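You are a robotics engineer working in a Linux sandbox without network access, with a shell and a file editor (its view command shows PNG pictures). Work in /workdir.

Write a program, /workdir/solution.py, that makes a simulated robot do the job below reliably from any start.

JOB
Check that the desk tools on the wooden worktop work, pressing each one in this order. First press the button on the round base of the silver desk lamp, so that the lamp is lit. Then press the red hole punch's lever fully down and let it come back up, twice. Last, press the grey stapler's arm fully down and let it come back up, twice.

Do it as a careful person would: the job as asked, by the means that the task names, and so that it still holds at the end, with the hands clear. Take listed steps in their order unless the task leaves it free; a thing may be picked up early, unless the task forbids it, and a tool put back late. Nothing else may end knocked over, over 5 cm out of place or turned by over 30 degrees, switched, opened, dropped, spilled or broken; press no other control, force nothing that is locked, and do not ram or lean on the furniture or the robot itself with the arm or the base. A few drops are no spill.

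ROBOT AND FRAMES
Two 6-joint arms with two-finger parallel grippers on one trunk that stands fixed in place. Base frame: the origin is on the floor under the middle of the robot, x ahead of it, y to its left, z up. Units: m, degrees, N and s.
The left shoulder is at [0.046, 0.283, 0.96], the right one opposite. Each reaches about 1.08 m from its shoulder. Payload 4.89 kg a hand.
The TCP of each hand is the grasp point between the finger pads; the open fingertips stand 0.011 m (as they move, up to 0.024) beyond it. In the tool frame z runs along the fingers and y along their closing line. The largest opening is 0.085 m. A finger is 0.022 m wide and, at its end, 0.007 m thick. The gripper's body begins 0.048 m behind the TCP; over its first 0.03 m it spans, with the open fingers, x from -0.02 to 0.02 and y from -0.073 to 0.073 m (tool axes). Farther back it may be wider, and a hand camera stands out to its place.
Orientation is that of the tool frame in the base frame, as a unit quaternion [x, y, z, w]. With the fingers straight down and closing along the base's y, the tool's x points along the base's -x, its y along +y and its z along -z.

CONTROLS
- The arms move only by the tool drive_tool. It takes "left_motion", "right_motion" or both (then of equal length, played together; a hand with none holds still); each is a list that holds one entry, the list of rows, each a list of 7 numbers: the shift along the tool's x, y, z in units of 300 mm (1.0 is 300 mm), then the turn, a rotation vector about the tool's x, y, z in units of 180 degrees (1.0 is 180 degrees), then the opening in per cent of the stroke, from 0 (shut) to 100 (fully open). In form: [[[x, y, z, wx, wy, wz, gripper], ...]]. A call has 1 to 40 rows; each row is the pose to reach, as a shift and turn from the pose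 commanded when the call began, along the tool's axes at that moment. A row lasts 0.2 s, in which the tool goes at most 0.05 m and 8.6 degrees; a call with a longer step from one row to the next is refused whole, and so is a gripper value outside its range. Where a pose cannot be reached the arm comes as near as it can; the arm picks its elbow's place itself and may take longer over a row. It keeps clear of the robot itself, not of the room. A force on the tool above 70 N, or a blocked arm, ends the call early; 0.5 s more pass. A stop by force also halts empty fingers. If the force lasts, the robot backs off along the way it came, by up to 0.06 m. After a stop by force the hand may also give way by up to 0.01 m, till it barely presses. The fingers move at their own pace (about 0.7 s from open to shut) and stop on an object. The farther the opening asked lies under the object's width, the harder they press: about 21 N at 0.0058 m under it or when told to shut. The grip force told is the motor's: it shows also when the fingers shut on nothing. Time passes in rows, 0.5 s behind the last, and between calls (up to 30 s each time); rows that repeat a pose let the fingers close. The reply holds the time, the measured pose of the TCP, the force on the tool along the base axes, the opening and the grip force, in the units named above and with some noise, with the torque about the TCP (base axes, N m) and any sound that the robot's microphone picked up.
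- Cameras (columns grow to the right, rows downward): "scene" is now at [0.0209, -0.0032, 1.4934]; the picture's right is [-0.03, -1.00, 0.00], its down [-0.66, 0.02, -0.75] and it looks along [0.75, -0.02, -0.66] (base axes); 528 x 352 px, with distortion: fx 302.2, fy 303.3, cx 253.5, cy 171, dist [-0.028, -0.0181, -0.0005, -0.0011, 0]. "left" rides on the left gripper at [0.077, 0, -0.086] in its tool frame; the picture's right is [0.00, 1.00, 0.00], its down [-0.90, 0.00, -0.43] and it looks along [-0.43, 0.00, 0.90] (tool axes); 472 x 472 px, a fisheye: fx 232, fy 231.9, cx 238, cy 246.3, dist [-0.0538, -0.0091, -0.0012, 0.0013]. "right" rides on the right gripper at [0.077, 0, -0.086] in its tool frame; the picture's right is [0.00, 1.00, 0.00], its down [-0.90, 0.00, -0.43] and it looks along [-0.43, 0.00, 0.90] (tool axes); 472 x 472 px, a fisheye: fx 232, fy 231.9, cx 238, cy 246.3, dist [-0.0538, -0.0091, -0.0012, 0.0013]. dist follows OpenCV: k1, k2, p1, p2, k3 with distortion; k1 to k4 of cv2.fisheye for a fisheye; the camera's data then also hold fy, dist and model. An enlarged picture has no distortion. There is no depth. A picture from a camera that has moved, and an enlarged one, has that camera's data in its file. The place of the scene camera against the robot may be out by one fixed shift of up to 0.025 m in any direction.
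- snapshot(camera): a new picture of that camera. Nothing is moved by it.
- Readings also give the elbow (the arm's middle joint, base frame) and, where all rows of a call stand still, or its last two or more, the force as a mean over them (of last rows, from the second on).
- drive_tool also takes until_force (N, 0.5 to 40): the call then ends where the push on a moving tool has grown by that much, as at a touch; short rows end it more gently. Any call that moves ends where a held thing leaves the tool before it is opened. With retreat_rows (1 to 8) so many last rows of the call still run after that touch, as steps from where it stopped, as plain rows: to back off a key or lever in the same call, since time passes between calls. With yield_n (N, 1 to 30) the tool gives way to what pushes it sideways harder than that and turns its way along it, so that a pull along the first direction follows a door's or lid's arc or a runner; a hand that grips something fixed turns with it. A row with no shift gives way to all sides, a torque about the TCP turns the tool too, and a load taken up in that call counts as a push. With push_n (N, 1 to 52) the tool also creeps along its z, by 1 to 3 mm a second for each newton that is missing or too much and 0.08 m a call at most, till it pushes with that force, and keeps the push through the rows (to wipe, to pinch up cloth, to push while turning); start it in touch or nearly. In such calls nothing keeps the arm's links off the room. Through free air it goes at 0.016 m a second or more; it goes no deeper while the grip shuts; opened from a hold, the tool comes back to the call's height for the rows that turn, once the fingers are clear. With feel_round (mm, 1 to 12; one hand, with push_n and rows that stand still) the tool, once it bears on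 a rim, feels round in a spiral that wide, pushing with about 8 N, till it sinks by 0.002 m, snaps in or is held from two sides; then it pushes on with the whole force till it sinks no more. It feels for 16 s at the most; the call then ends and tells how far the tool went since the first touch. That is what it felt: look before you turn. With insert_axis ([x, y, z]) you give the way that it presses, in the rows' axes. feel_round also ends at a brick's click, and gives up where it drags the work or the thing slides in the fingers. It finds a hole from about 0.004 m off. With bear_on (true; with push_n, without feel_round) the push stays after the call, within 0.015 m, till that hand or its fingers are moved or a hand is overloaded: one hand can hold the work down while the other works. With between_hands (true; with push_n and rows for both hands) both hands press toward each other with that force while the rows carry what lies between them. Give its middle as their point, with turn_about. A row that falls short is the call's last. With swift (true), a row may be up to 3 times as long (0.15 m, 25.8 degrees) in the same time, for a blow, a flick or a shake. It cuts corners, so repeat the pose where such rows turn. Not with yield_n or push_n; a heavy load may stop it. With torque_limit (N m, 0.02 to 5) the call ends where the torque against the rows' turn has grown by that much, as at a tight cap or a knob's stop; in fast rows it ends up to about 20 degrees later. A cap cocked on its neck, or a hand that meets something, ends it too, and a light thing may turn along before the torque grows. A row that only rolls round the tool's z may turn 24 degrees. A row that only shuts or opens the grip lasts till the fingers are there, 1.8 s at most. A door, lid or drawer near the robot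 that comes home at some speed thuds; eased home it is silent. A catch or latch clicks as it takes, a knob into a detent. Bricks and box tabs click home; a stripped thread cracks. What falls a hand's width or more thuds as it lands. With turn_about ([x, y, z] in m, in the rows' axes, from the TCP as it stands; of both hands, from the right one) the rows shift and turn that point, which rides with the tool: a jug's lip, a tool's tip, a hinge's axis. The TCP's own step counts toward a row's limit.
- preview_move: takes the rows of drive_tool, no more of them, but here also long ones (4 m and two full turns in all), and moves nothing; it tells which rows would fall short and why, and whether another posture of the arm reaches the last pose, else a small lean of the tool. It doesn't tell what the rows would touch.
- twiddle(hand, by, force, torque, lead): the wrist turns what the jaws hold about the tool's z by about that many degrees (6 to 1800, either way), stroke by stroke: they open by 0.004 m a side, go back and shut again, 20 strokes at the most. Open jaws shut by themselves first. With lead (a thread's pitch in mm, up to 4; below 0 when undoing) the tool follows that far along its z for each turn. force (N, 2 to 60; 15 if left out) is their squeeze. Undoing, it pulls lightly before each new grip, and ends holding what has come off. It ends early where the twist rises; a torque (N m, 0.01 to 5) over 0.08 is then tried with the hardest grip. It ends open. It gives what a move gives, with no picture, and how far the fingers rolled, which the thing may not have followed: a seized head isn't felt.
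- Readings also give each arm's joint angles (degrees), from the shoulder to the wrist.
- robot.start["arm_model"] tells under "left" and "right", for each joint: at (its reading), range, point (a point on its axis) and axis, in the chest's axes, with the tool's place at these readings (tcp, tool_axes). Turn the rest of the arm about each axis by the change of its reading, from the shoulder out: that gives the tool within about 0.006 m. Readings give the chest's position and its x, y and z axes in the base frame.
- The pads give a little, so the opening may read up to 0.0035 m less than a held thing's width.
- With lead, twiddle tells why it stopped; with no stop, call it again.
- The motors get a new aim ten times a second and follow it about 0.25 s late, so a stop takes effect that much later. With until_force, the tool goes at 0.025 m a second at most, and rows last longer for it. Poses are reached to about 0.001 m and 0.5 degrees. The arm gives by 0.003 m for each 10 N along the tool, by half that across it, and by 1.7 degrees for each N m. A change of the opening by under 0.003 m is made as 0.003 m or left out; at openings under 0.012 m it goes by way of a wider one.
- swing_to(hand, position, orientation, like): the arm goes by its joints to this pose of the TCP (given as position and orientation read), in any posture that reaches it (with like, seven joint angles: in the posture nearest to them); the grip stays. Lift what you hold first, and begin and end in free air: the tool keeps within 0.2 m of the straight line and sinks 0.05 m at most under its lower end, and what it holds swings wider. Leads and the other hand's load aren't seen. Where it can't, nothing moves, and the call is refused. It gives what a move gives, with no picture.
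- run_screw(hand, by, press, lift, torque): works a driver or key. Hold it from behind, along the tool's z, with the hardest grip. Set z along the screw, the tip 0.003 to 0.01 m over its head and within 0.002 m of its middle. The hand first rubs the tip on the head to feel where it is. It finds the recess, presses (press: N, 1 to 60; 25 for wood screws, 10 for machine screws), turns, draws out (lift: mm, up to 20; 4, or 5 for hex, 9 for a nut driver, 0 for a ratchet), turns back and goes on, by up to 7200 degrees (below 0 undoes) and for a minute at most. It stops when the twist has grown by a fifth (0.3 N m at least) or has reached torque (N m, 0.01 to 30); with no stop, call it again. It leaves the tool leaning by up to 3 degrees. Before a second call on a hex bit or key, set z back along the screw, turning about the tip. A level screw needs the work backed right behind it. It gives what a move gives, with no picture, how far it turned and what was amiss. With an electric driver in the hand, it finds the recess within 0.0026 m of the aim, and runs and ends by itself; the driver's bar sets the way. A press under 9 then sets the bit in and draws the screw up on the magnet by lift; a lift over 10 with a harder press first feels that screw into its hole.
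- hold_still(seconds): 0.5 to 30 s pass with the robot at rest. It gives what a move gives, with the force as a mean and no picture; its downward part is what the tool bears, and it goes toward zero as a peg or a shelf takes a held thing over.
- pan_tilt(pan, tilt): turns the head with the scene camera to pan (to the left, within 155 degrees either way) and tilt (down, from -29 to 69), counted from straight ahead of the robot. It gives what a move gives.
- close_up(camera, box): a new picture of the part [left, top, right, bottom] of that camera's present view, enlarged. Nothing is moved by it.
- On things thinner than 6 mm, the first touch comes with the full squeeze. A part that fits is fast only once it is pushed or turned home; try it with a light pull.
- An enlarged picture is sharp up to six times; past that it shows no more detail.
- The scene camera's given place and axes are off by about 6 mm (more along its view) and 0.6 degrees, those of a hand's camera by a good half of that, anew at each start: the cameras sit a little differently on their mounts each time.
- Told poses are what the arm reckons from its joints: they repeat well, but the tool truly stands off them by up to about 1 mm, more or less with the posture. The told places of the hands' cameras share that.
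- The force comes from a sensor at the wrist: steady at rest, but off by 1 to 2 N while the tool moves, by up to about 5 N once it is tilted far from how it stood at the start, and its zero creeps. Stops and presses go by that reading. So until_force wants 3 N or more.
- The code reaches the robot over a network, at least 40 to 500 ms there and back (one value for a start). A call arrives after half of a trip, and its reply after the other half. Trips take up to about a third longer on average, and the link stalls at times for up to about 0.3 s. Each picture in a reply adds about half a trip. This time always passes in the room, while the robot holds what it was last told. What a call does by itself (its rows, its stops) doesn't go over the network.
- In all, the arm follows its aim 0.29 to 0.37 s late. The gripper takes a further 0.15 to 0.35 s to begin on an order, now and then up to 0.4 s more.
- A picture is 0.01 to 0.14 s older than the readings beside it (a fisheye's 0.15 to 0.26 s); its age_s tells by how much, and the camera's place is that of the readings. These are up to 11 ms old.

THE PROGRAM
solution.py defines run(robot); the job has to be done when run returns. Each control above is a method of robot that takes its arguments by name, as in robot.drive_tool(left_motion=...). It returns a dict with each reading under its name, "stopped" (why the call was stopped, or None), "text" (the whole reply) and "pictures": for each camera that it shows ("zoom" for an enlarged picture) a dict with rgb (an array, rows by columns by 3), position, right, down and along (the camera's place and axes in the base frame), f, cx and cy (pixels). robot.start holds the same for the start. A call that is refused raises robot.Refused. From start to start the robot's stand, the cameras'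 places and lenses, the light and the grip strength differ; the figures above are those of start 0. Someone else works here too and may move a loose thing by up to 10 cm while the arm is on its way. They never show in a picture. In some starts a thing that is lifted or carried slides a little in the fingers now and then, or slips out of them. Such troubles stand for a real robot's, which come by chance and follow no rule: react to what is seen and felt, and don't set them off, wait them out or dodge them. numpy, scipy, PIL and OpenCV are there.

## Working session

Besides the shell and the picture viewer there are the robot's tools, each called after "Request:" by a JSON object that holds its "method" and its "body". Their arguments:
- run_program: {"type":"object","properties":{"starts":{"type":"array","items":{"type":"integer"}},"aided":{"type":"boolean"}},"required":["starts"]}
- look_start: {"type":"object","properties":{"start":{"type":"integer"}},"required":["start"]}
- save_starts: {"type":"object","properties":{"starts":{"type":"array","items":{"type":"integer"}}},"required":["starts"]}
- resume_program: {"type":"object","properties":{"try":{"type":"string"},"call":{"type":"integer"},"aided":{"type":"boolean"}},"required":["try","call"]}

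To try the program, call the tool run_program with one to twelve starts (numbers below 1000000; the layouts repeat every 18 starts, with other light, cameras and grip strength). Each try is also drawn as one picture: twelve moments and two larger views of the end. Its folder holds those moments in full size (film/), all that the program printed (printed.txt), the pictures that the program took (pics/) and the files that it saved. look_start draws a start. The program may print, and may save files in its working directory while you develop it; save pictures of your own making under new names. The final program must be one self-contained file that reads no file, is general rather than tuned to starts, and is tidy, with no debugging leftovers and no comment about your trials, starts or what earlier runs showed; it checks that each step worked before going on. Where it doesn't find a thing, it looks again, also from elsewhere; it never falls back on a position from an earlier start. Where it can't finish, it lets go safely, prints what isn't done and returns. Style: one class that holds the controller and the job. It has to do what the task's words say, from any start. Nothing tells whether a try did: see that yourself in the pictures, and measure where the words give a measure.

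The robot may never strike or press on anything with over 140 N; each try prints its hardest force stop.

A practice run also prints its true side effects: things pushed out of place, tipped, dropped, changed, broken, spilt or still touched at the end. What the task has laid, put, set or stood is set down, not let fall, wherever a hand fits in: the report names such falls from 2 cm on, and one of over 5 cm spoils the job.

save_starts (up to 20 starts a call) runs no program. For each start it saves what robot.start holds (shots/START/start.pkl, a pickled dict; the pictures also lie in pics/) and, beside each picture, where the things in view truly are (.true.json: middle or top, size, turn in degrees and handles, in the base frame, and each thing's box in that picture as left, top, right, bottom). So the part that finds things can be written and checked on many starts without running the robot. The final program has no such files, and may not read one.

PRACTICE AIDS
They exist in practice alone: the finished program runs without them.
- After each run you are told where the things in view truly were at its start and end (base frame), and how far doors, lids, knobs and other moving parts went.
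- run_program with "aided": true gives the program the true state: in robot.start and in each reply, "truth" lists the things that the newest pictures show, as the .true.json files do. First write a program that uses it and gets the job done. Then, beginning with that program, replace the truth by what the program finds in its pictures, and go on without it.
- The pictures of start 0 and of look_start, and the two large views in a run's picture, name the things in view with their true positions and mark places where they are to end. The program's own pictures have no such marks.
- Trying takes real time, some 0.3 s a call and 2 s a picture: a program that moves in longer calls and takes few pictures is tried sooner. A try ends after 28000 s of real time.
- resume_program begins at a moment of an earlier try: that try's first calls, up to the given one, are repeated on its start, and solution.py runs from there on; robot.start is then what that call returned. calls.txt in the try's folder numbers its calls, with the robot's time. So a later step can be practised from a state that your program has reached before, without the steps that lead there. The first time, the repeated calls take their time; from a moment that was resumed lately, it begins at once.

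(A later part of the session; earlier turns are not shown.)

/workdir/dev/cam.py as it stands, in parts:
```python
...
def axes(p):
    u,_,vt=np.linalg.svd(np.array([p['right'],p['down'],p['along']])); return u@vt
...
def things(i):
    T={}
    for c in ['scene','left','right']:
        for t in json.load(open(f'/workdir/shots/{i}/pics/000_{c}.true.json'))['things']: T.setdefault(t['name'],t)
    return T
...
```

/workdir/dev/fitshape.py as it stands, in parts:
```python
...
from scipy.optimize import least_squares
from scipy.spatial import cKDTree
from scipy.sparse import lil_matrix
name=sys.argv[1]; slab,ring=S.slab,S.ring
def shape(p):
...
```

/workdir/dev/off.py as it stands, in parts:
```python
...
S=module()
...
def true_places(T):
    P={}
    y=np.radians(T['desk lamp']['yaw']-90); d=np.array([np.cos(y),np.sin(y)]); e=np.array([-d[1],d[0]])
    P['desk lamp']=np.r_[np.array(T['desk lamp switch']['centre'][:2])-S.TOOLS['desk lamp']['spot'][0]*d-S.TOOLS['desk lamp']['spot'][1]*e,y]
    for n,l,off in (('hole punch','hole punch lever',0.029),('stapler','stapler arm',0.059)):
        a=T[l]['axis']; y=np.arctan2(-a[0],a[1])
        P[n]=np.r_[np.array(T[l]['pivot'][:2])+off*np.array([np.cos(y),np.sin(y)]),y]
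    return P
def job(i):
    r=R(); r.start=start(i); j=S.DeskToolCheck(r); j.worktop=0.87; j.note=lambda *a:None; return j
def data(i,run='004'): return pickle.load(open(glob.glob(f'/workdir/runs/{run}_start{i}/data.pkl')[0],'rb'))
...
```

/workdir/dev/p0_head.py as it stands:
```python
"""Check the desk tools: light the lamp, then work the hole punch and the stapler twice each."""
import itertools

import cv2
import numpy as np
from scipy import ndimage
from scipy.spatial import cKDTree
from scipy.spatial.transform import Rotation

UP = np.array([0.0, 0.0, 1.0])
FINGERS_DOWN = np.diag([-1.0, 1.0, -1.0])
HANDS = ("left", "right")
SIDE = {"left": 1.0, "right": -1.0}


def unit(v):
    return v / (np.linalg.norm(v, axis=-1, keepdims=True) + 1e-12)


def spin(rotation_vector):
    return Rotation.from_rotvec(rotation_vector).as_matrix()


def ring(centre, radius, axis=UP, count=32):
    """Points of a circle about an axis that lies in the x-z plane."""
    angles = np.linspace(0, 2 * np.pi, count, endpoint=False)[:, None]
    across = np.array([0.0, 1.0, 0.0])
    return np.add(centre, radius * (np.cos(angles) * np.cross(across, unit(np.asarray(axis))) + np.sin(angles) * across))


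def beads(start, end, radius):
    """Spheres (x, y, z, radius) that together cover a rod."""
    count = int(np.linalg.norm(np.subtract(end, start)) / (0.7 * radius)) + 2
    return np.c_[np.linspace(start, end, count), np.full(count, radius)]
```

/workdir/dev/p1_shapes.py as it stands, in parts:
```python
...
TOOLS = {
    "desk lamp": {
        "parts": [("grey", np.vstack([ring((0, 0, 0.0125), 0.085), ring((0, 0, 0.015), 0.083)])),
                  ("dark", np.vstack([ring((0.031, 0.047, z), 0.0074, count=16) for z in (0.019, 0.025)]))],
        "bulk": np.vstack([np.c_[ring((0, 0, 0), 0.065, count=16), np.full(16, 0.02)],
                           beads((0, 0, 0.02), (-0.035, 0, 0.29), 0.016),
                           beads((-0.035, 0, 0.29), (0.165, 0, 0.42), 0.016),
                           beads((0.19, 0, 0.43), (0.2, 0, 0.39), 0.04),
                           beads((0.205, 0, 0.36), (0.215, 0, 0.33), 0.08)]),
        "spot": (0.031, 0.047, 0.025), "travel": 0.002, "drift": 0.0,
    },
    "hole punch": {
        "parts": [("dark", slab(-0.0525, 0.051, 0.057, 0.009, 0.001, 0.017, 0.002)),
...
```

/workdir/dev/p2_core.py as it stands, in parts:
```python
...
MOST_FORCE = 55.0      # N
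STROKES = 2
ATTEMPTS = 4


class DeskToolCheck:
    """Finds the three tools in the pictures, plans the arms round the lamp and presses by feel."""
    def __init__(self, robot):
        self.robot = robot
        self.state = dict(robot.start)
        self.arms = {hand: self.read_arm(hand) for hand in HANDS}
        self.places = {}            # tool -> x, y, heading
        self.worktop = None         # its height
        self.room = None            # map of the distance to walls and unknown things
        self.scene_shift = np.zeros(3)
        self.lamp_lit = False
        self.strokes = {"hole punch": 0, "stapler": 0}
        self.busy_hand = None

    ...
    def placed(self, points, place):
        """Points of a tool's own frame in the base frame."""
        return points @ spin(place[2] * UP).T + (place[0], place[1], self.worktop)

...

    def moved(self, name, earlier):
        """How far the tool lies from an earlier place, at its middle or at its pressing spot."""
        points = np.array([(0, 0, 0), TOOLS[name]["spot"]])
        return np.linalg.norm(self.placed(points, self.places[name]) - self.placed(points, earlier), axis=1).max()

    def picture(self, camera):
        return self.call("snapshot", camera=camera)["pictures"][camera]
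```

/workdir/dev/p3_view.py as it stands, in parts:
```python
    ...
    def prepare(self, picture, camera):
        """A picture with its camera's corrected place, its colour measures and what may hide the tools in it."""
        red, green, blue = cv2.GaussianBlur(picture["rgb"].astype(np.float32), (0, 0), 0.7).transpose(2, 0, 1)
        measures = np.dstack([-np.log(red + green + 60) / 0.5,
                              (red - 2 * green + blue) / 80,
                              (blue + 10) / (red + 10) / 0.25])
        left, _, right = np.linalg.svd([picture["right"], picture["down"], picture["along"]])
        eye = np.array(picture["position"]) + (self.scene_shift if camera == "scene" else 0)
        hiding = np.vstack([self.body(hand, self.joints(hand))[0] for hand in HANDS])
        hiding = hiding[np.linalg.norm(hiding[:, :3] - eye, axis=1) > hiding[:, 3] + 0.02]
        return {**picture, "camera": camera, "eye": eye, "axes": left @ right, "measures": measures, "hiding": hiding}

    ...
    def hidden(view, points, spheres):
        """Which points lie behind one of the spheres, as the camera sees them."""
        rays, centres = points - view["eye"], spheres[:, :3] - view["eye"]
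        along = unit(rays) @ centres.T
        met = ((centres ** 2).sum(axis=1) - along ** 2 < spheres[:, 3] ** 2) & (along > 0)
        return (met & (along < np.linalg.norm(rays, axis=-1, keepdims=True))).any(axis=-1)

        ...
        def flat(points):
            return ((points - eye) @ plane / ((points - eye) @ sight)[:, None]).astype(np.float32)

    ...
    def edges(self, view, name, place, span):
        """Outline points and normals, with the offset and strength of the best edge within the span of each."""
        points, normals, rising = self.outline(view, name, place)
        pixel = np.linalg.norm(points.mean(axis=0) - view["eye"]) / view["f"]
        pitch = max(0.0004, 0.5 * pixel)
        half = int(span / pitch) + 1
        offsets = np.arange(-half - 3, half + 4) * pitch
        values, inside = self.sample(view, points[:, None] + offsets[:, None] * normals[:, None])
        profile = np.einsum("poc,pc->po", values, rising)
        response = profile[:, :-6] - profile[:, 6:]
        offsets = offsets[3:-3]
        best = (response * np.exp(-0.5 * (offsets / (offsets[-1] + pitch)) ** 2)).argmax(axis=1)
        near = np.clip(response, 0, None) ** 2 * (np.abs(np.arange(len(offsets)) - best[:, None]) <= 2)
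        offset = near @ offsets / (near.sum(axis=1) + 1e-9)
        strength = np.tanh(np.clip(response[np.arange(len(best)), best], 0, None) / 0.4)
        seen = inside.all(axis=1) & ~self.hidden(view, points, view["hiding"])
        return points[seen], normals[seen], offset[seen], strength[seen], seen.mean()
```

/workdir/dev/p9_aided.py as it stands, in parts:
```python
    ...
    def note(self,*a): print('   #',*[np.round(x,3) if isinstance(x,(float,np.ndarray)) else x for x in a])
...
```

View /workdir/dev/m.png

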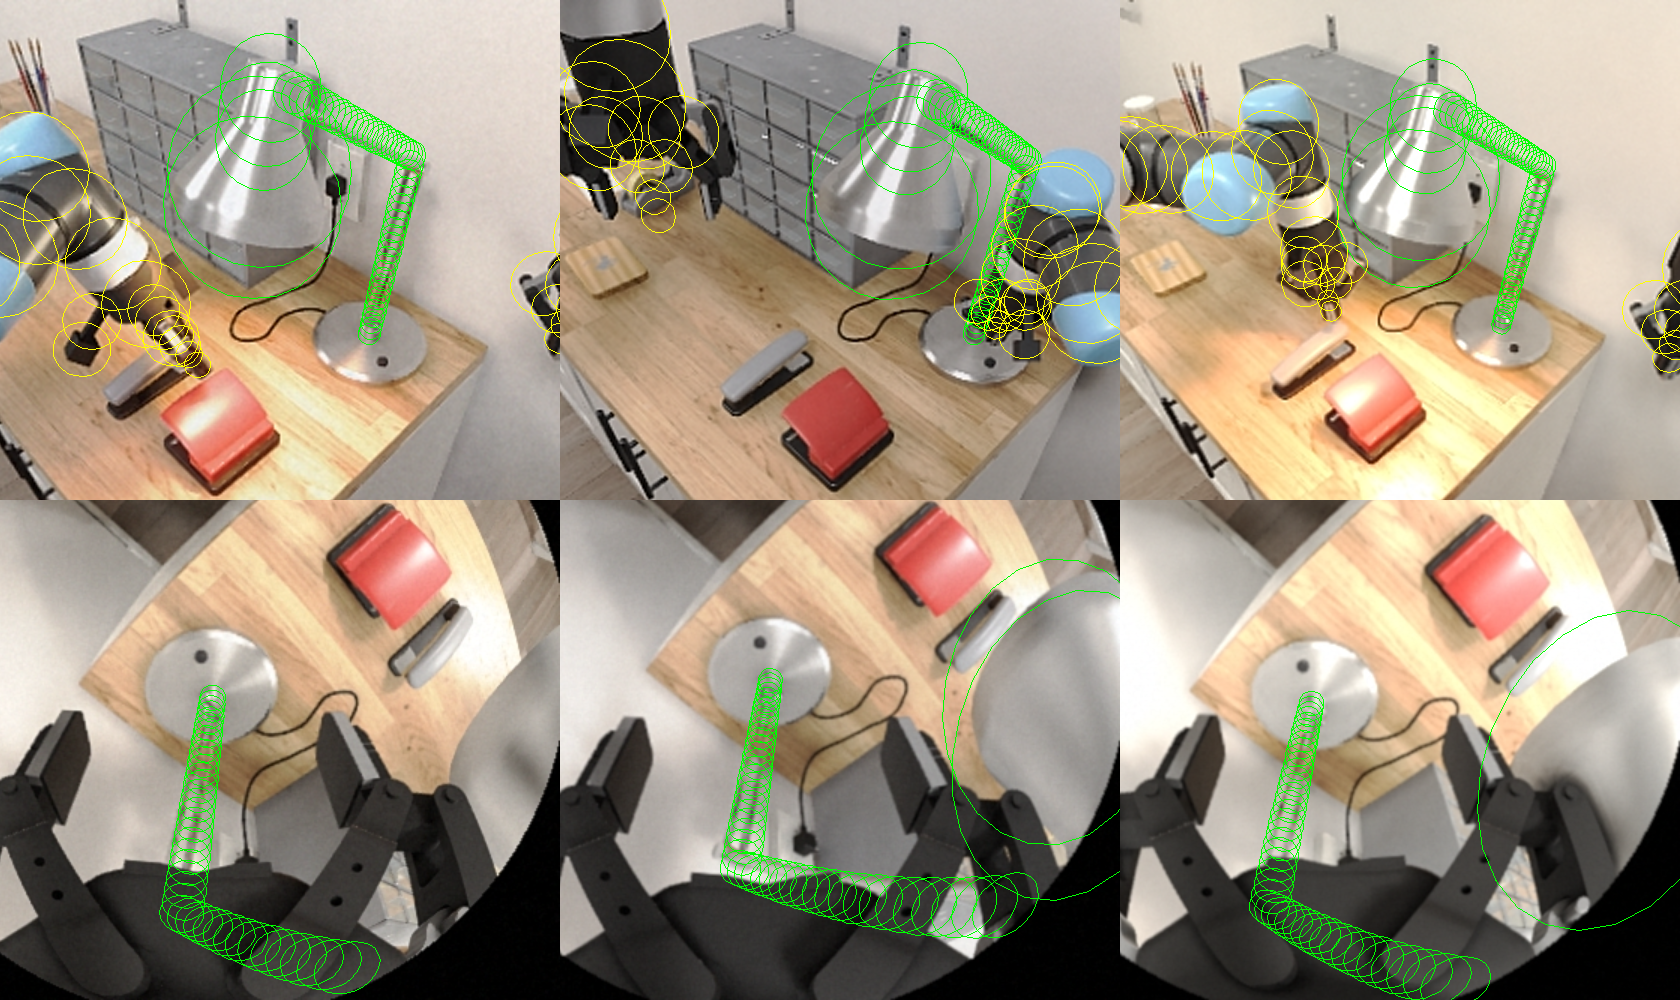

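```bash
cd /workdir
python3 - <<'E'
s=open('dev/p1_shapes.py').read()
s=s.replace('''        "bulk": np.vstack([np.c_[ring((0, 0, 0), 0.065, count=16), np.full(16, 0.02)],
                           beads((0, 0, 0.02), (-0.035, 0, 0.29), 0.016),
                           beads((-0.035, 0, 0.29), (0.165, 0, 0.42), 0.016),
                           beads((0.19, 0, 0.43), (0.2, 0, 0.39), 0.04),
                           beads((0.205, 0, 0.36), (0.215, 0, 0.33), 0.08)]),
''','''        "bulk": np.vstack([np.c_[ring((0, 0, 0), 0.065, count=16), np.full(16, 0.02)],
                           beads((0, 0, 0.02), (-0.035, 0, 0.29), 0.016),
                           beads((-0.035, 0, 0.29), (0.165, 0, 0.41), 0.016),
                           beads((0.186, 0, 0.425), (0.2, 0, 0.375), 0.038),
                           np.c_[ring((0.207, 0, 0.345), 0.036, (-0.26, 0, 1), 12), np.full(12, 0.032)],
                           np.c_[ring((0.214, 0, 0.318), 0.062, (-0.26, 0, 1), 24), np.full(24, 0.02)]]),
''')
open('dev/p1_shapes.py','w').write(s)
s=open('dev/p0_head.py').read()
s=s.replace("from scipy.spatial import cKDTree\n","from scipy.spatial.distance import cdist\n")
open('dev/p0_head.py','w').write(s)
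s=open('dev/p3_view.py').read()
s=s.replace("        return points[seen], normals[seen], offset[seen], strength[seen], seen.mean()","""        dark = rising[seen, 0] > 0
        weight = 1 + dark * seen.sum() / max(dark.sum(), 20)
        return points[seen], normals[seen], offset[seen], strength[seen], weight, seen.mean()""")
open('dev/p3_view.py','w').write(s)
E
cat > dev/p4_find.py <<'E'
    def fit(self, view, name, place):
        """Slides and turns a tool's shape onto the edges near it. Gives its place and a score from 0 to 1."""
        place = np.array(place, float)
        for span in (0.012, 0.009, 0.006, 0.004, 0.003):
            points, normals, offset, strength, _, _ = self.edges(view, name, place, span)
            swing = np.cross(UP, points - self.placed(np.zeros(3), place))
            slopes = np.c_[normals[:, :2], (normals * swing).sum(axis=1) / 0.05]
            change = np.zeros(3)
            for _ in range(4):
                weighted = slopes.T * strength ** 2 / (1 + ((offset - slopes @ change) / (0.4 * span)) ** 2)
                change = np.linalg.solve(weighted @ slopes + 0.2 * np.eye(3), weighted @ offset)
            place += change / (1, 1, 0.05)
        _, _, _, strength, weight, shown = self.edges(view, name, place, 0.001)
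        return place, min(1.0, shown / 0.6) * (strength @ weight) / (weight.sum() + 1e-9)

    def search(self, view, name, centre, reach):
        """The places round a centre where a picture, seen as from above, best matches a tool's colours."""
        cell, half = 0.004, 30
        level = self.worktop + 0.5 * TOOLS[name]["spot"][2]
        tile = int(np.clip(0.2 * (view["eye"][2] - level), 0.04, reach) / cell)
        count = int(np.ceil(reach / (2 * tile * cell) - 0.5))
        steps = np.arange(-tile - half, tile + half + 1) * cell
        found = []
        for shift in itertools.product(np.arange(-count, count + 1) * 2 * tile * cell, repeat=2):
            middle = np.add(centre[:2], shift)
            points = np.dstack(np.meshgrid(middle[0] + steps, middle[1] + steps, level))
            above, inside = self.sample(view, points)
            if not inside[half:-half, half:-half].any():
                continue
            above[~inside] = np.median(above[inside], axis=0)
            for heading in np.radians(range(0, 360, 15)):
                pattern = np.zeros((2 * half + 1, 2 * half + 1, 3), np.float32)
                for colour, corners in TOOLS[name]["parts"]:
                    rays = self.placed(corners, (*middle, heading)) - view["eye"]
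                    cast = view["eye"][:2] + rays[:, :2] * (level - view["eye"][2]) / rays[:, 2:]
                    hull = cv2.convexHull((16 * ((cast - middle) / cell + half)).astype(np.int32))
                    cv2.fillConvexPoly(pattern, hull, CONTRAST[colour], shift=4)
                mask = cv2.dilate(pattern.max(axis=2), np.ones((7, 7)))
                match = cv2.matchTemplate(above, pattern, cv2.TM_CCOEFF_NORMED, mask=mask)
                match = np.where(inside[half:-half, half:-half] & (np.abs(match) <= 1), match, 0)
                row, column = np.unravel_index(match.argmax(), match.shape)
                found.append((match.max(), (*points[row + half, column + half, :2], heading)))
        return [place for _, place in sorted(found, reverse=True)[:10]]

    def locate(self, name, views, centre, reach, slack):
        """Finds a tool within reach of a centre. Views that place it within the slack of the best one count too."""
        known = [self.places[name]] if name in self.places else []
        fits = [[self.fit(view, name, place) for place in known + self.search(view, name, centre, reach)]
                for view in views]
        best, score = max(itertools.chain(*fits), key=lambda fit: fit[1], default=(None, 0))
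        self.note("locate", name, score, best)
        if score < SURE:
            return False
        sightings = []
        for view, own in zip(views, fits):
            near = [fit for fit in own + [self.fit(view, name, best)] if self.apart(name, fit[0], best) < slack]
            place, score = max(near, key=lambda fit: fit[1], default=(None, 0))
            self.note("   view", view["camera"], score, place)
            if score > FAIR:
                sightings.append((view, place, score))
        self.fuse(name, sightings)
        return True

    def fuse(self, name, sightings):
        """Crosses the lines of sight to a tool's spot. All looks so far tell the worktop's height and the
        offsets of the cameras; the tool's place comes from this look alone."""
        spot = np.array(TOOLS[name]["spot"])
        size = len(self.offsets)
        normal, right, heading = np.zeros((size + 2, size + 2)), np.zeros(size + 2), 0j
        normal[:size, :size], right[:size] = self.certainty, self.certainty @ self.offsets
        for view, place, score in sightings:
            line = self.placed(spot, place) - view["eye"]
            error = (0.0012 + 0.003 * np.linalg.norm(line)) / score ** 2
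            across = (np.eye(3) - np.outer(unit(line), unit(line))) / error ** 2
            slopes = np.zeros((3, size + 2))
            slopes[:, 0], slopes[:, size:] = UP, np.eye(3)[:, :2]
            slopes[:, CAMERA_SLOTS[view["camera"]]] = -view["mount"]
            normal += slopes.T @ across @ slopes
            right += slopes.T @ across @ (view["position"] - spot[2] * UP)
            heading += np.exp(1j * place[2]) / error ** 2
        covariance = np.linalg.inv(normal)
        solution = covariance @ right
        self.offsets, self.certainty = solution[:size], np.linalg.inv(covariance[:size, :size])
        self.places[name] = np.r_[solution[size:] - (spin(np.angle(heading) * UP) @ spot)[:2], np.angle(heading)]

    def find_red(self, views):
        """The middle of the space that looks red from two or more sides, or None."""
        points = np.stack(np.mgrid[0.1:1.2:0.015, -0.9:0.9:0.015, 0.4:1.3:0.015], axis=-1)
        votes = np.zeros(points.shape[:3])
        for view in views:
            values, inside = self.sample(view, points.reshape(len(points), -1, 3))
            votes += (inside & (values[..., 1] > 0.55)).reshape(votes.shape)
        labels, count = ndimage.label(votes >= max(2, votes.max()))
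        return points[labels == np.bincount(labels[labels > 0]).argmax()].mean(axis=0) if count else None

    def map_room(self, views):
        """Points behind the farthest bare wood in each direction: walls and whatever else stands there."""
        bearings, ranges = np.meshgrid(np.radians(np.arange(-90, 91)), np.arange(0.1, 1.4, 0.01), indexing="ij")
        points = np.dstack([ranges * np.cos(bearings), ranges * np.sin(bearings), np.full(ranges.shape, self.worktop)])
        from_punch = np.linalg.norm(points[..., :2] - self.places["hole punch"][:2], axis=-1)
        bare = np.zeros(ranges.shape, bool)
        for view in views:
            values, inside = self.sample(view, points)
            sample = inside & (from_punch > 0.1) & (from_punch < 0.16)
            if sample.any():
                bare |= inside & (np.abs(values - np.median(values[sample], axis=0)) < (0.9, 0.45, 0.45)).all(axis=-1)
        for place in self.places.values():
            bare |= np.linalg.norm(points[..., :2] - place[:2], axis=-1) < 0.1
        labels, _ = ndimage.label(ndimage.binary_opening(bare, iterations=2))
        farthest = (ranges * (labels == labels.flat[from_punch.argmin()])).max(axis=1, keepdims=True)
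        behind = (farthest > 0) & (ranges > farthest) & (ranges < farthest + 0.15)
        self.beyond = points[::2, ::2, :2][behind[::2, ::2]]

    def glow(self):
        """The brightness of the worktop under the shade against that of the room round it."""
        view = self.view("scene")
        levels = []
        for radii in (np.linspace(0.02, 0.13, 12), np.linspace(0.4, 0.6, 12)):
            points = self.placed(np.array([ring(LIGHT_POOL, radius) for radius in radii]), self.places["desk lamp"])
            values, inside = self.sample(view, points, "rgb")
            seen = inside & ~self.hidden(view, points, view["hiding"])
            levels.append(np.median(values[seen].sum(axis=-1)) if seen.any() else np.nan)
        return levels[0] / levels[1]

E
python3 - <<'E'
s=open('/workdir/dev/p3_view.py').read()
s=s.replace('''        eye = np.array(picture["position"]) + (self.scene_shift if camera == "scene" else 0)
''','''        axes = left @ right
        mount = np.eye(3) if camera == "scene" else axes.T
        eye = picture["position"] + mount @ self.offsets[CAMERA_SLOTS[camera]]
''').replace('''        return {**picture, "camera": camera, "eye": eye, "axes": left @ right, "measures": measures, "hiding": hiding}''','''        return {**picture, "camera": camera, "eye": eye, "axes": axes, "mount": mount, "measures": measures,
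                "hiding": hiding}''')
open('/workdir/dev/p3_view.py','w').write(s)
s=open('/workdir/dev/p2_core.py').read()
s=s.replace('''        self.worktop = None         # its height
        self.room = None            # map of the distance to walls and unknown things
        self.scene_shift = np.zeros(3)
''','''        self.offsets = np.zeros(10)  # the worktop's height, then each camera's offset from its told place
        self.certainty = np.diag(np.repeat([1.0, 0.015, 0.0025, 0.0025], [1, 3, 3, 3]) ** -2.0)
        self.beyond = np.zeros((0, 2))
''').replace('''STROKES = 2
''','''STROKES = 2
SURE, FAIR = 0.55, 0.35
LIGHT_POOL = (0.3, 0.0, 0.0)
CAMERA_SLOTS = {"scene": slice(1, 4), "left": slice(4, 7), "right": slice(7, 10)}
''').replace('''    def moved(self, name, earlier):
        """How far the tool lies from an earlier place, at its middle or at its pressing spot."""
        points = np.array([(0, 0, 0), TOOLS[name]["spot"]])
        return np.linalg.norm(self.placed(points, self.places[name]) - self.placed(points, earlier), axis=1).max()
''','''    def apart(self, name, place, other):
        """How far two places of a tool lie apart, at its middle or at its pressing spot."""
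        points = np.array([(0, 0, 0), TOOLS[name]["spot"]])
        return np.linalg.norm(self.placed(points, place) - self.placed(points, other), axis=1).max()

    @property
    def worktop(self):
        return self.offsets[0]
''')
open('/workdir/dev/p2_core.py','w').write(s)
s=open('/workdir/dev/off.py').read()
s=s.replace("j.worktop=0.87; ","j.offsets[0]=0.87; ")
open('/workdir/dev/off.py','w').write(s)
E
cat > dev/t3.py <<'E'
from off import *
import time
for i in map(int,sys.argv[1:]):
    j=job(i); P=true_places(things(i)); pics=j.state['pictures']; t=time.time(); log=[]
    j.note=lambda *a: log.append(f'{a[2]:.2f}') if a[0]!='locate' else log.append('|')
    V=lambda:[j.prepare(pics[c],c) for c in ('scene','left','right')]
    red=j.find_red(V()); j.offsets[0]=red[2]-0.045; z0=j.worktop
    for n,r in (('hole punch',0.06),('desk lamp',0.35),('stapler',0.35)):
        if n=='hole punch': j.locate(n,V(),red,r,0.07)
        elif j.locate(n,V()[:1],red,r,0.07): j.locate(n,V(),j.places[n],0.04,0.03)
    err=[(np.r_[1000*(j.placed(np.array(S.TOOLS[n]['spot']),j.places[n])-j.placed(np.array(S.TOOLS[n]['spot']),P[n]))[:2],np.degrees((j.places[n][2]-P[n][2]+np.pi)%(2*np.pi)-np.pi)]).round().astype(int).tolist() if n in j.places else None for n in ('hole punch','desk lamp','stapler')]
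    print(i,f'{time.time()-t:.0f}s z0 {1000*(z0-.87):.0f} z {1000*(j.worktop-.87):.1f}',*err,*log)
E
cd dev; python3 t3.py $(seq 0 8) > a.txt & python3 /workdir/dev/t3.py $(seq 9 17) > /workdir/dev/b.txt; wait; cat /workdir/dev/a.txt /workdir/dev/b.txt
```

```text
0 7s z0 -26 z -0.9 [2, -2, -2] [0, 1, 1] [2, -1, 0] | 0.96 0.86 0.89 | 0.98 | 0.98 0.97 0.96 | 0.95 | 0.95 0.76 0.66
1 10s z0 -7 z -4.3 [4, 1, 0] [5, 0, 1] [4, 2, 0] | 0.99 0.98 0.96 | 0.99 | 0.99 0.97 0.97 | 0.96 | 0.96 0.99 0.75
2 7s z0 -23 z -2.6 [-18, -4, 21] [0, -6, 1] [-2, -5, -1] | 0.99 0.82 0.80 | 0.99 | 0.99 0.96 0.97 | 0.96 | 0.96 0.98 0.73
3 10s z0 -16 z 7.3 [-4, -2, -1] [-6, 0, 1] [-3, -2, 0] | 0.99 0.77 0.91 | 0.99 | 0.99 0.97 0.97 | 0.95 | 0.95 0.98 0.78
4 11s z0 -13 z -4.4 [-4, 1, 0] [-1, 0, 1] [-1, 3, 0] | 0.99 0.97 0.94 | 0.99 | 0.99 0.98 0.97 | 0.95 | 0.96 0.40 0.70
5 10s z0 -8 z 0.2 [-2, -8, 0] [-1, -8, 1] [-1, -7, 0] | 0.99 0.96 0.93 | 0.99 | 0.99 0.97 0.96 | 0.96 | 0.96 0.61 0.65
6 8s z0 -22 z -9.1 [5, 0, 0] [8, -3, 2] [8, 3, 0] | 0.99 0.91 0.94 | 0.99 | 0.99 0.96 0.97 | 0.95 | 0.95 0.82 0.90
7 11s z0 -36 z 22.6 [-34, -30, 26] [-16, -4, 2] [-8, -10, 0] | 0.94 0.74 0.85 | 0.96 | 0.96 0.00 0.88 | 0.92 | 0.91 0.85 0.71
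8 11s z0 -8 z 2.9 [-4, 0, 0] [-5, 1, 1] [-3, -2, 0] | 0.99 0.98 0.96 | 0.99 | 0.99 0.96 0.97 | 0.97 | 0.97 0.64 0.73
9 11s z0 -3 z 7.3 [-2, 0, 0] [-4, 2, 1] [-1, -2, -1] | 0.99 0.92 0.95 | 0.99 | 0.99 0.96 0.97 | 0.96 | 0.96 0.83 0.73
10 8s z0 -15 z -4.9 [0, -2, 0] [2, -3, 1] [1, 1, 0] | 0.99 0.89 0.96 | 0.98 | 0.98 0.97 0.97 | 0.96 | 0.96 0.45 0.89
11 9s z0 -9 z 1.6 [-5, -1, 0] [-5, 0, 1] [-4, -2, 0] | 0.99 0.93 0.95 | 0.99 | 0.99 0.97 0.95 | 0.96 | 0.96 0.97 0.69
12 8s z0 -16 z -3.4 [-4, 1, 0] [-4, 0, 0] [-2, 0, 0] | 0.99 0.91 0.96 | 0.98 | 0.98 0.97 0.97 | 0.95 | 0.95 0.96 0.78
13 10s z0 -10 z 7.6 [-7, -3, 0] [-7, 1, 1] [-7, -3, 0] | 0.99 0.90 0.96 | 0.98 | 0.98 0.97 0.97 | 0.95 | 0.95 0.87 0.82
14 8s z0 -22 z -2.4 [-1, -2, -1] [-1, 0, 1] [0, 1, 0] | 0.99 0.94 0.94 | 0.98 | 0.98 0.97 0.97 | 0.95 | 0.95 0.41 0.85
15 8s z0 -3 z 2.2 [0, -1, 0] [-1, -2, 1] [-1, -2, 0] | 1.00 0.97 0.97 | 0.98 | 0.98 0.97 0.97 | 0.95 | 0.96 0.97 0.74
16 11s z0 -10 z -2.6 [1, 0, -1] [-1, 0, 0] [0, -2, -1] | 0.99 0.98 0.97 | 0.99 | 0.99 0.96 0.97 | 0.97 | 0.97 0.97 0.79
17 11s z0 -2 z 4.1 [-5, -2, 0] [-6, -2, 0] [-5, -2, -1] | 0.99 0.95 0.95 | 0.99 | 0.99 0.97 0.97 | 0.96 | 0.96 0.99 0.78
```

```bash
cd /workdir/dev; ls -la; cat p0_head.py p1_shapes.py p1b_colours.py
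```

```text
total 13108
drwxr-xr-x 2 agent agent    4096 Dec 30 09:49 .
drwxr-xr-x 7 agent agent    4096 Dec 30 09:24 ..
-rw-r--r-- 1 agent agent    1068 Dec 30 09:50 a.txt
-rw-r--r-- 1 agent agent    1069 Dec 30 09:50 b.txt
-rw-r--r-- 1 agent agent    1573 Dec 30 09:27 cam.py
-rw-r--r-- 1 agent agent     516 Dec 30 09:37 dry.py
-rw-r--r-- 1 agent agent    4035 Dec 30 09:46 fitshape.py
-rw-r--r-- 1 agent agent    1075 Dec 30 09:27 g1.py
-rw-r--r-- 1 agent agent 1933869 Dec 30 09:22 left.png
-rw-r--r-- 1 agent agent 2419842 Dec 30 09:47 m.png
-rw-r--r-- 1 agent agent 2041859 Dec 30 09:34 m2.png
-rw-r--r-- 1 agent agent     538 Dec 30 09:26 mont.py
-rw-r--r-- 1 agent agent    1866 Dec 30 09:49 off.py
-rw-r--r-- 1 agent agent    1164 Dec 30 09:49 p0_head.py
-rw-r--r-- 1 agent agent    3058 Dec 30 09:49 p1_shapes.py
-rw-r--r-- 1 agent agent     201 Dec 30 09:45 p1b_colours.py
-rw-r--r-- 1 agent agent   19964 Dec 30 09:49 p2_core.py
-rw-r--r-- 1 agent agent    6396 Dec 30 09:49 p3_view.py
-rw-r--r-- 1 agent agent    7867 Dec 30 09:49 p4_find.py
-rw-r--r-- 1 agent agent    2526 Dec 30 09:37 p9_aided.py
-rw-r--r-- 1 agent agent 1851466 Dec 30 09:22 right.png
-rw-r--r-- 1 agent agent 2493786 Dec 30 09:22 scene0.png
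-rw-r--r-- 1 agent agent 2542823 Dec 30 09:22 scene1.png
-rw-r--r-- 1 agent agent     463 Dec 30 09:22 sheet.py
-rw-r--r-- 1 agent agent     676 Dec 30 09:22 sheet2.py
-rw-r--r-- 1 agent agent     527 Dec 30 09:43 show.py
-rw-r--r-- 1 agent agent     645 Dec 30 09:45 t1.py
-rw-r--r-- 1 agent agent    1872 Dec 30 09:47 t2.py
-rw-r--r-- 1 agent agent     969 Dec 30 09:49 t3.py
-rw-r--r-- 1 agent agent     795 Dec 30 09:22 tab.py
"""Check the desk tools: light the lamp, then work the hole punch and the stapler twice each."""
import itertools

import cv2
import numpy as np
from scipy import ndimage
from scipy.spatial.distance import cdist
from scipy.spatial.transform import Rotation

UP = np.array([0.0, 0.0, 1.0])
FINGERS_DOWN = np.diag([-1.0, 1.0, -1.0])
HANDS = ("left", "right")
SIDE = {"left": 1.0, "right": -1.0}


def unit(v):
    return v / (np.linalg.norm(v, axis=-1, keepdims=True) + 1e-12)


def spin(rotation_vector):
    return Rotation.from_rotvec(rotation_vector).as_matrix()


def ring(centre, radius, axis=UP, count=32):
    """Points of a circle about an axis that lies in the x-z plane."""
    angles = np.linspace(0, 2 * np.pi, count, endpoint=False)[:, None]
    across = np.array([0.0, 1.0, 0.0])
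    return np.add(centre, radius * (np.cos(angles) * np.cross(across, unit(np.asarray(axis))) + np.sin(angles) * across))


def beads(start, end, radius):
    """Spheres (x, y, z, radius) that together cover a rod."""
    count = int(np.linalg.norm(np.subtract(end, start)) / (0.7 * radius)) + 2
    return np.c_[np.linspace(start, end, count), np.full(count, radius)]


def slab(back, front, half_width, corner, under, over, bevel=0.0):
    """Corners of a rounded slab along x. under and over give its heights at the back, middle and front."""
    arc = np.radians([0, 30, 60, 90])
    xs = np.r_[back + corner * (1 - np.cos(arc)), np.linspace(back, front, 5)[1:-1], front - corner * (1 - np.cos(arc))]
    ys = half_width - corner * np.r_[1 - np.sin(arc), np.zeros(3), 1 - np.sin(arc)]
    xs, ys = np.r_[xs, xs], np.r_[ys, -ys]
    middle = 0.5 * (back + front)
    low, high = (np.polyval(np.polyfit((back, middle, front), np.broadcast_to(z, 3), 2), xs) for z in (under, over))
    inner = np.c_[middle + (xs - middle) * (1 - bevel / (front - middle)), ys * (1 - bevel / half_width), high]
    return np.vstack([np.c_[xs, ys, low], np.c_[xs, ys, high - bevel], inner])


# Each tool in its own frame: the origin on the worktop under its base, x toward the lever's free end or the shade.
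# parts: convex pieces and their colours, the lowest first.  bulk: spheres that the arms keep away from.
# spot: where to press.  travel: how far it sinks there.  drift: how far it goes along x for each metre down.
TOOLS = {
    "desk lamp": {
        "parts": [("grey", np.vstack([ring((0, 0, 0.0125), 0.085), ring((0, 0, 0.015), 0.083)])),
                  ("dark", np.vstack([ring((0.031, 0.047, z), 0.0074, count=16) for z in (0.019, 0.025)]))],
        "bulk": np.vstack([np.c_[ring((0, 0, 0), 0.065, count=16), np.full(16, 0.02)],
                           beads((0, 0, 0.02), (-0.035, 0, 0.29), 0.016),
                           beads((-0.035, 0, 0.29), (0.165, 0, 0.41), 0.016),
                           beads((0.186, 0, 0.425), (0.2, 0, 0.375), 0.038),
                           np.c_[ring((0.207, 0, 0.345), 0.036, (-0.26, 0, 1), 12), np.full(12, 0.032)],
                           np.c_[ring((0.214, 0, 0.318), 0.062, (-0.26, 0, 1), 24), np.full(24, 0.02)]]),
        "spot": (0.031, 0.047, 0.025), "travel": 0.002, "drift": 0.0,
    },
    "hole punch": {
        "parts": [("dark", slab(-0.0525, 0.051, 0.057, 0.009, 0.001, 0.017, 0.002)),
                  ("red", slab(-0.044, -0.002, 0.051, 0.004, 0.017, 0.038, 0.003)),
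                  ("red", slab(-0.030, 0.010, 0.053, 0.001, (0.035, 0.048, 0.058), (0.040, 0.053, 0.063))),
                  ("red", slab(0.008, 0.048, 0.053, 0.001, (0.057, 0.063, 0.065), (0.062, 0.068, 0.070)))],
        "bulk": np.vstack([beads((x, -0.035, z), (x, 0.035, z), 0.028)
                           for x, z in ((-0.03, 0.02), (0, 0.035), (0.03, 0.045))]),
        "spot": (0.034, 0.0, 0.071), "travel": 0.019, "drift": 0.40,
    },
    "stapler": {
        "parts": [("dark", slab(-0.075, 0.075, 0.019, 0.012, 0.001, 0.006, 0.001)),
                  ("dark", slab(-0.070, -0.035, 0.012, 0.003, 0.006, 0.028)),
                  ("grey", slab(-0.073, 0.066, 0.017, 0.012, (0.030, 0.033, 0.046), (0.040, 0.055, 0.058), 0.005))],
        "bulk": beads((-0.055, 0, 0.022), (0.055, 0, 0.036), 0.024),
        "spot": (0.044, 0.0, 0.058), "travel": 0.0175, "drift": 0.24,
    },
}

# A picture is read by three measures: darkness, redness and blueness. These rise from the wood onto each colour.
CONTRAST = {"dark": (1.0, 0.0, 0.0), "red": (0.0, 1.0, 0.0), "grey": (0.0, 0.0, 1.0)}
```

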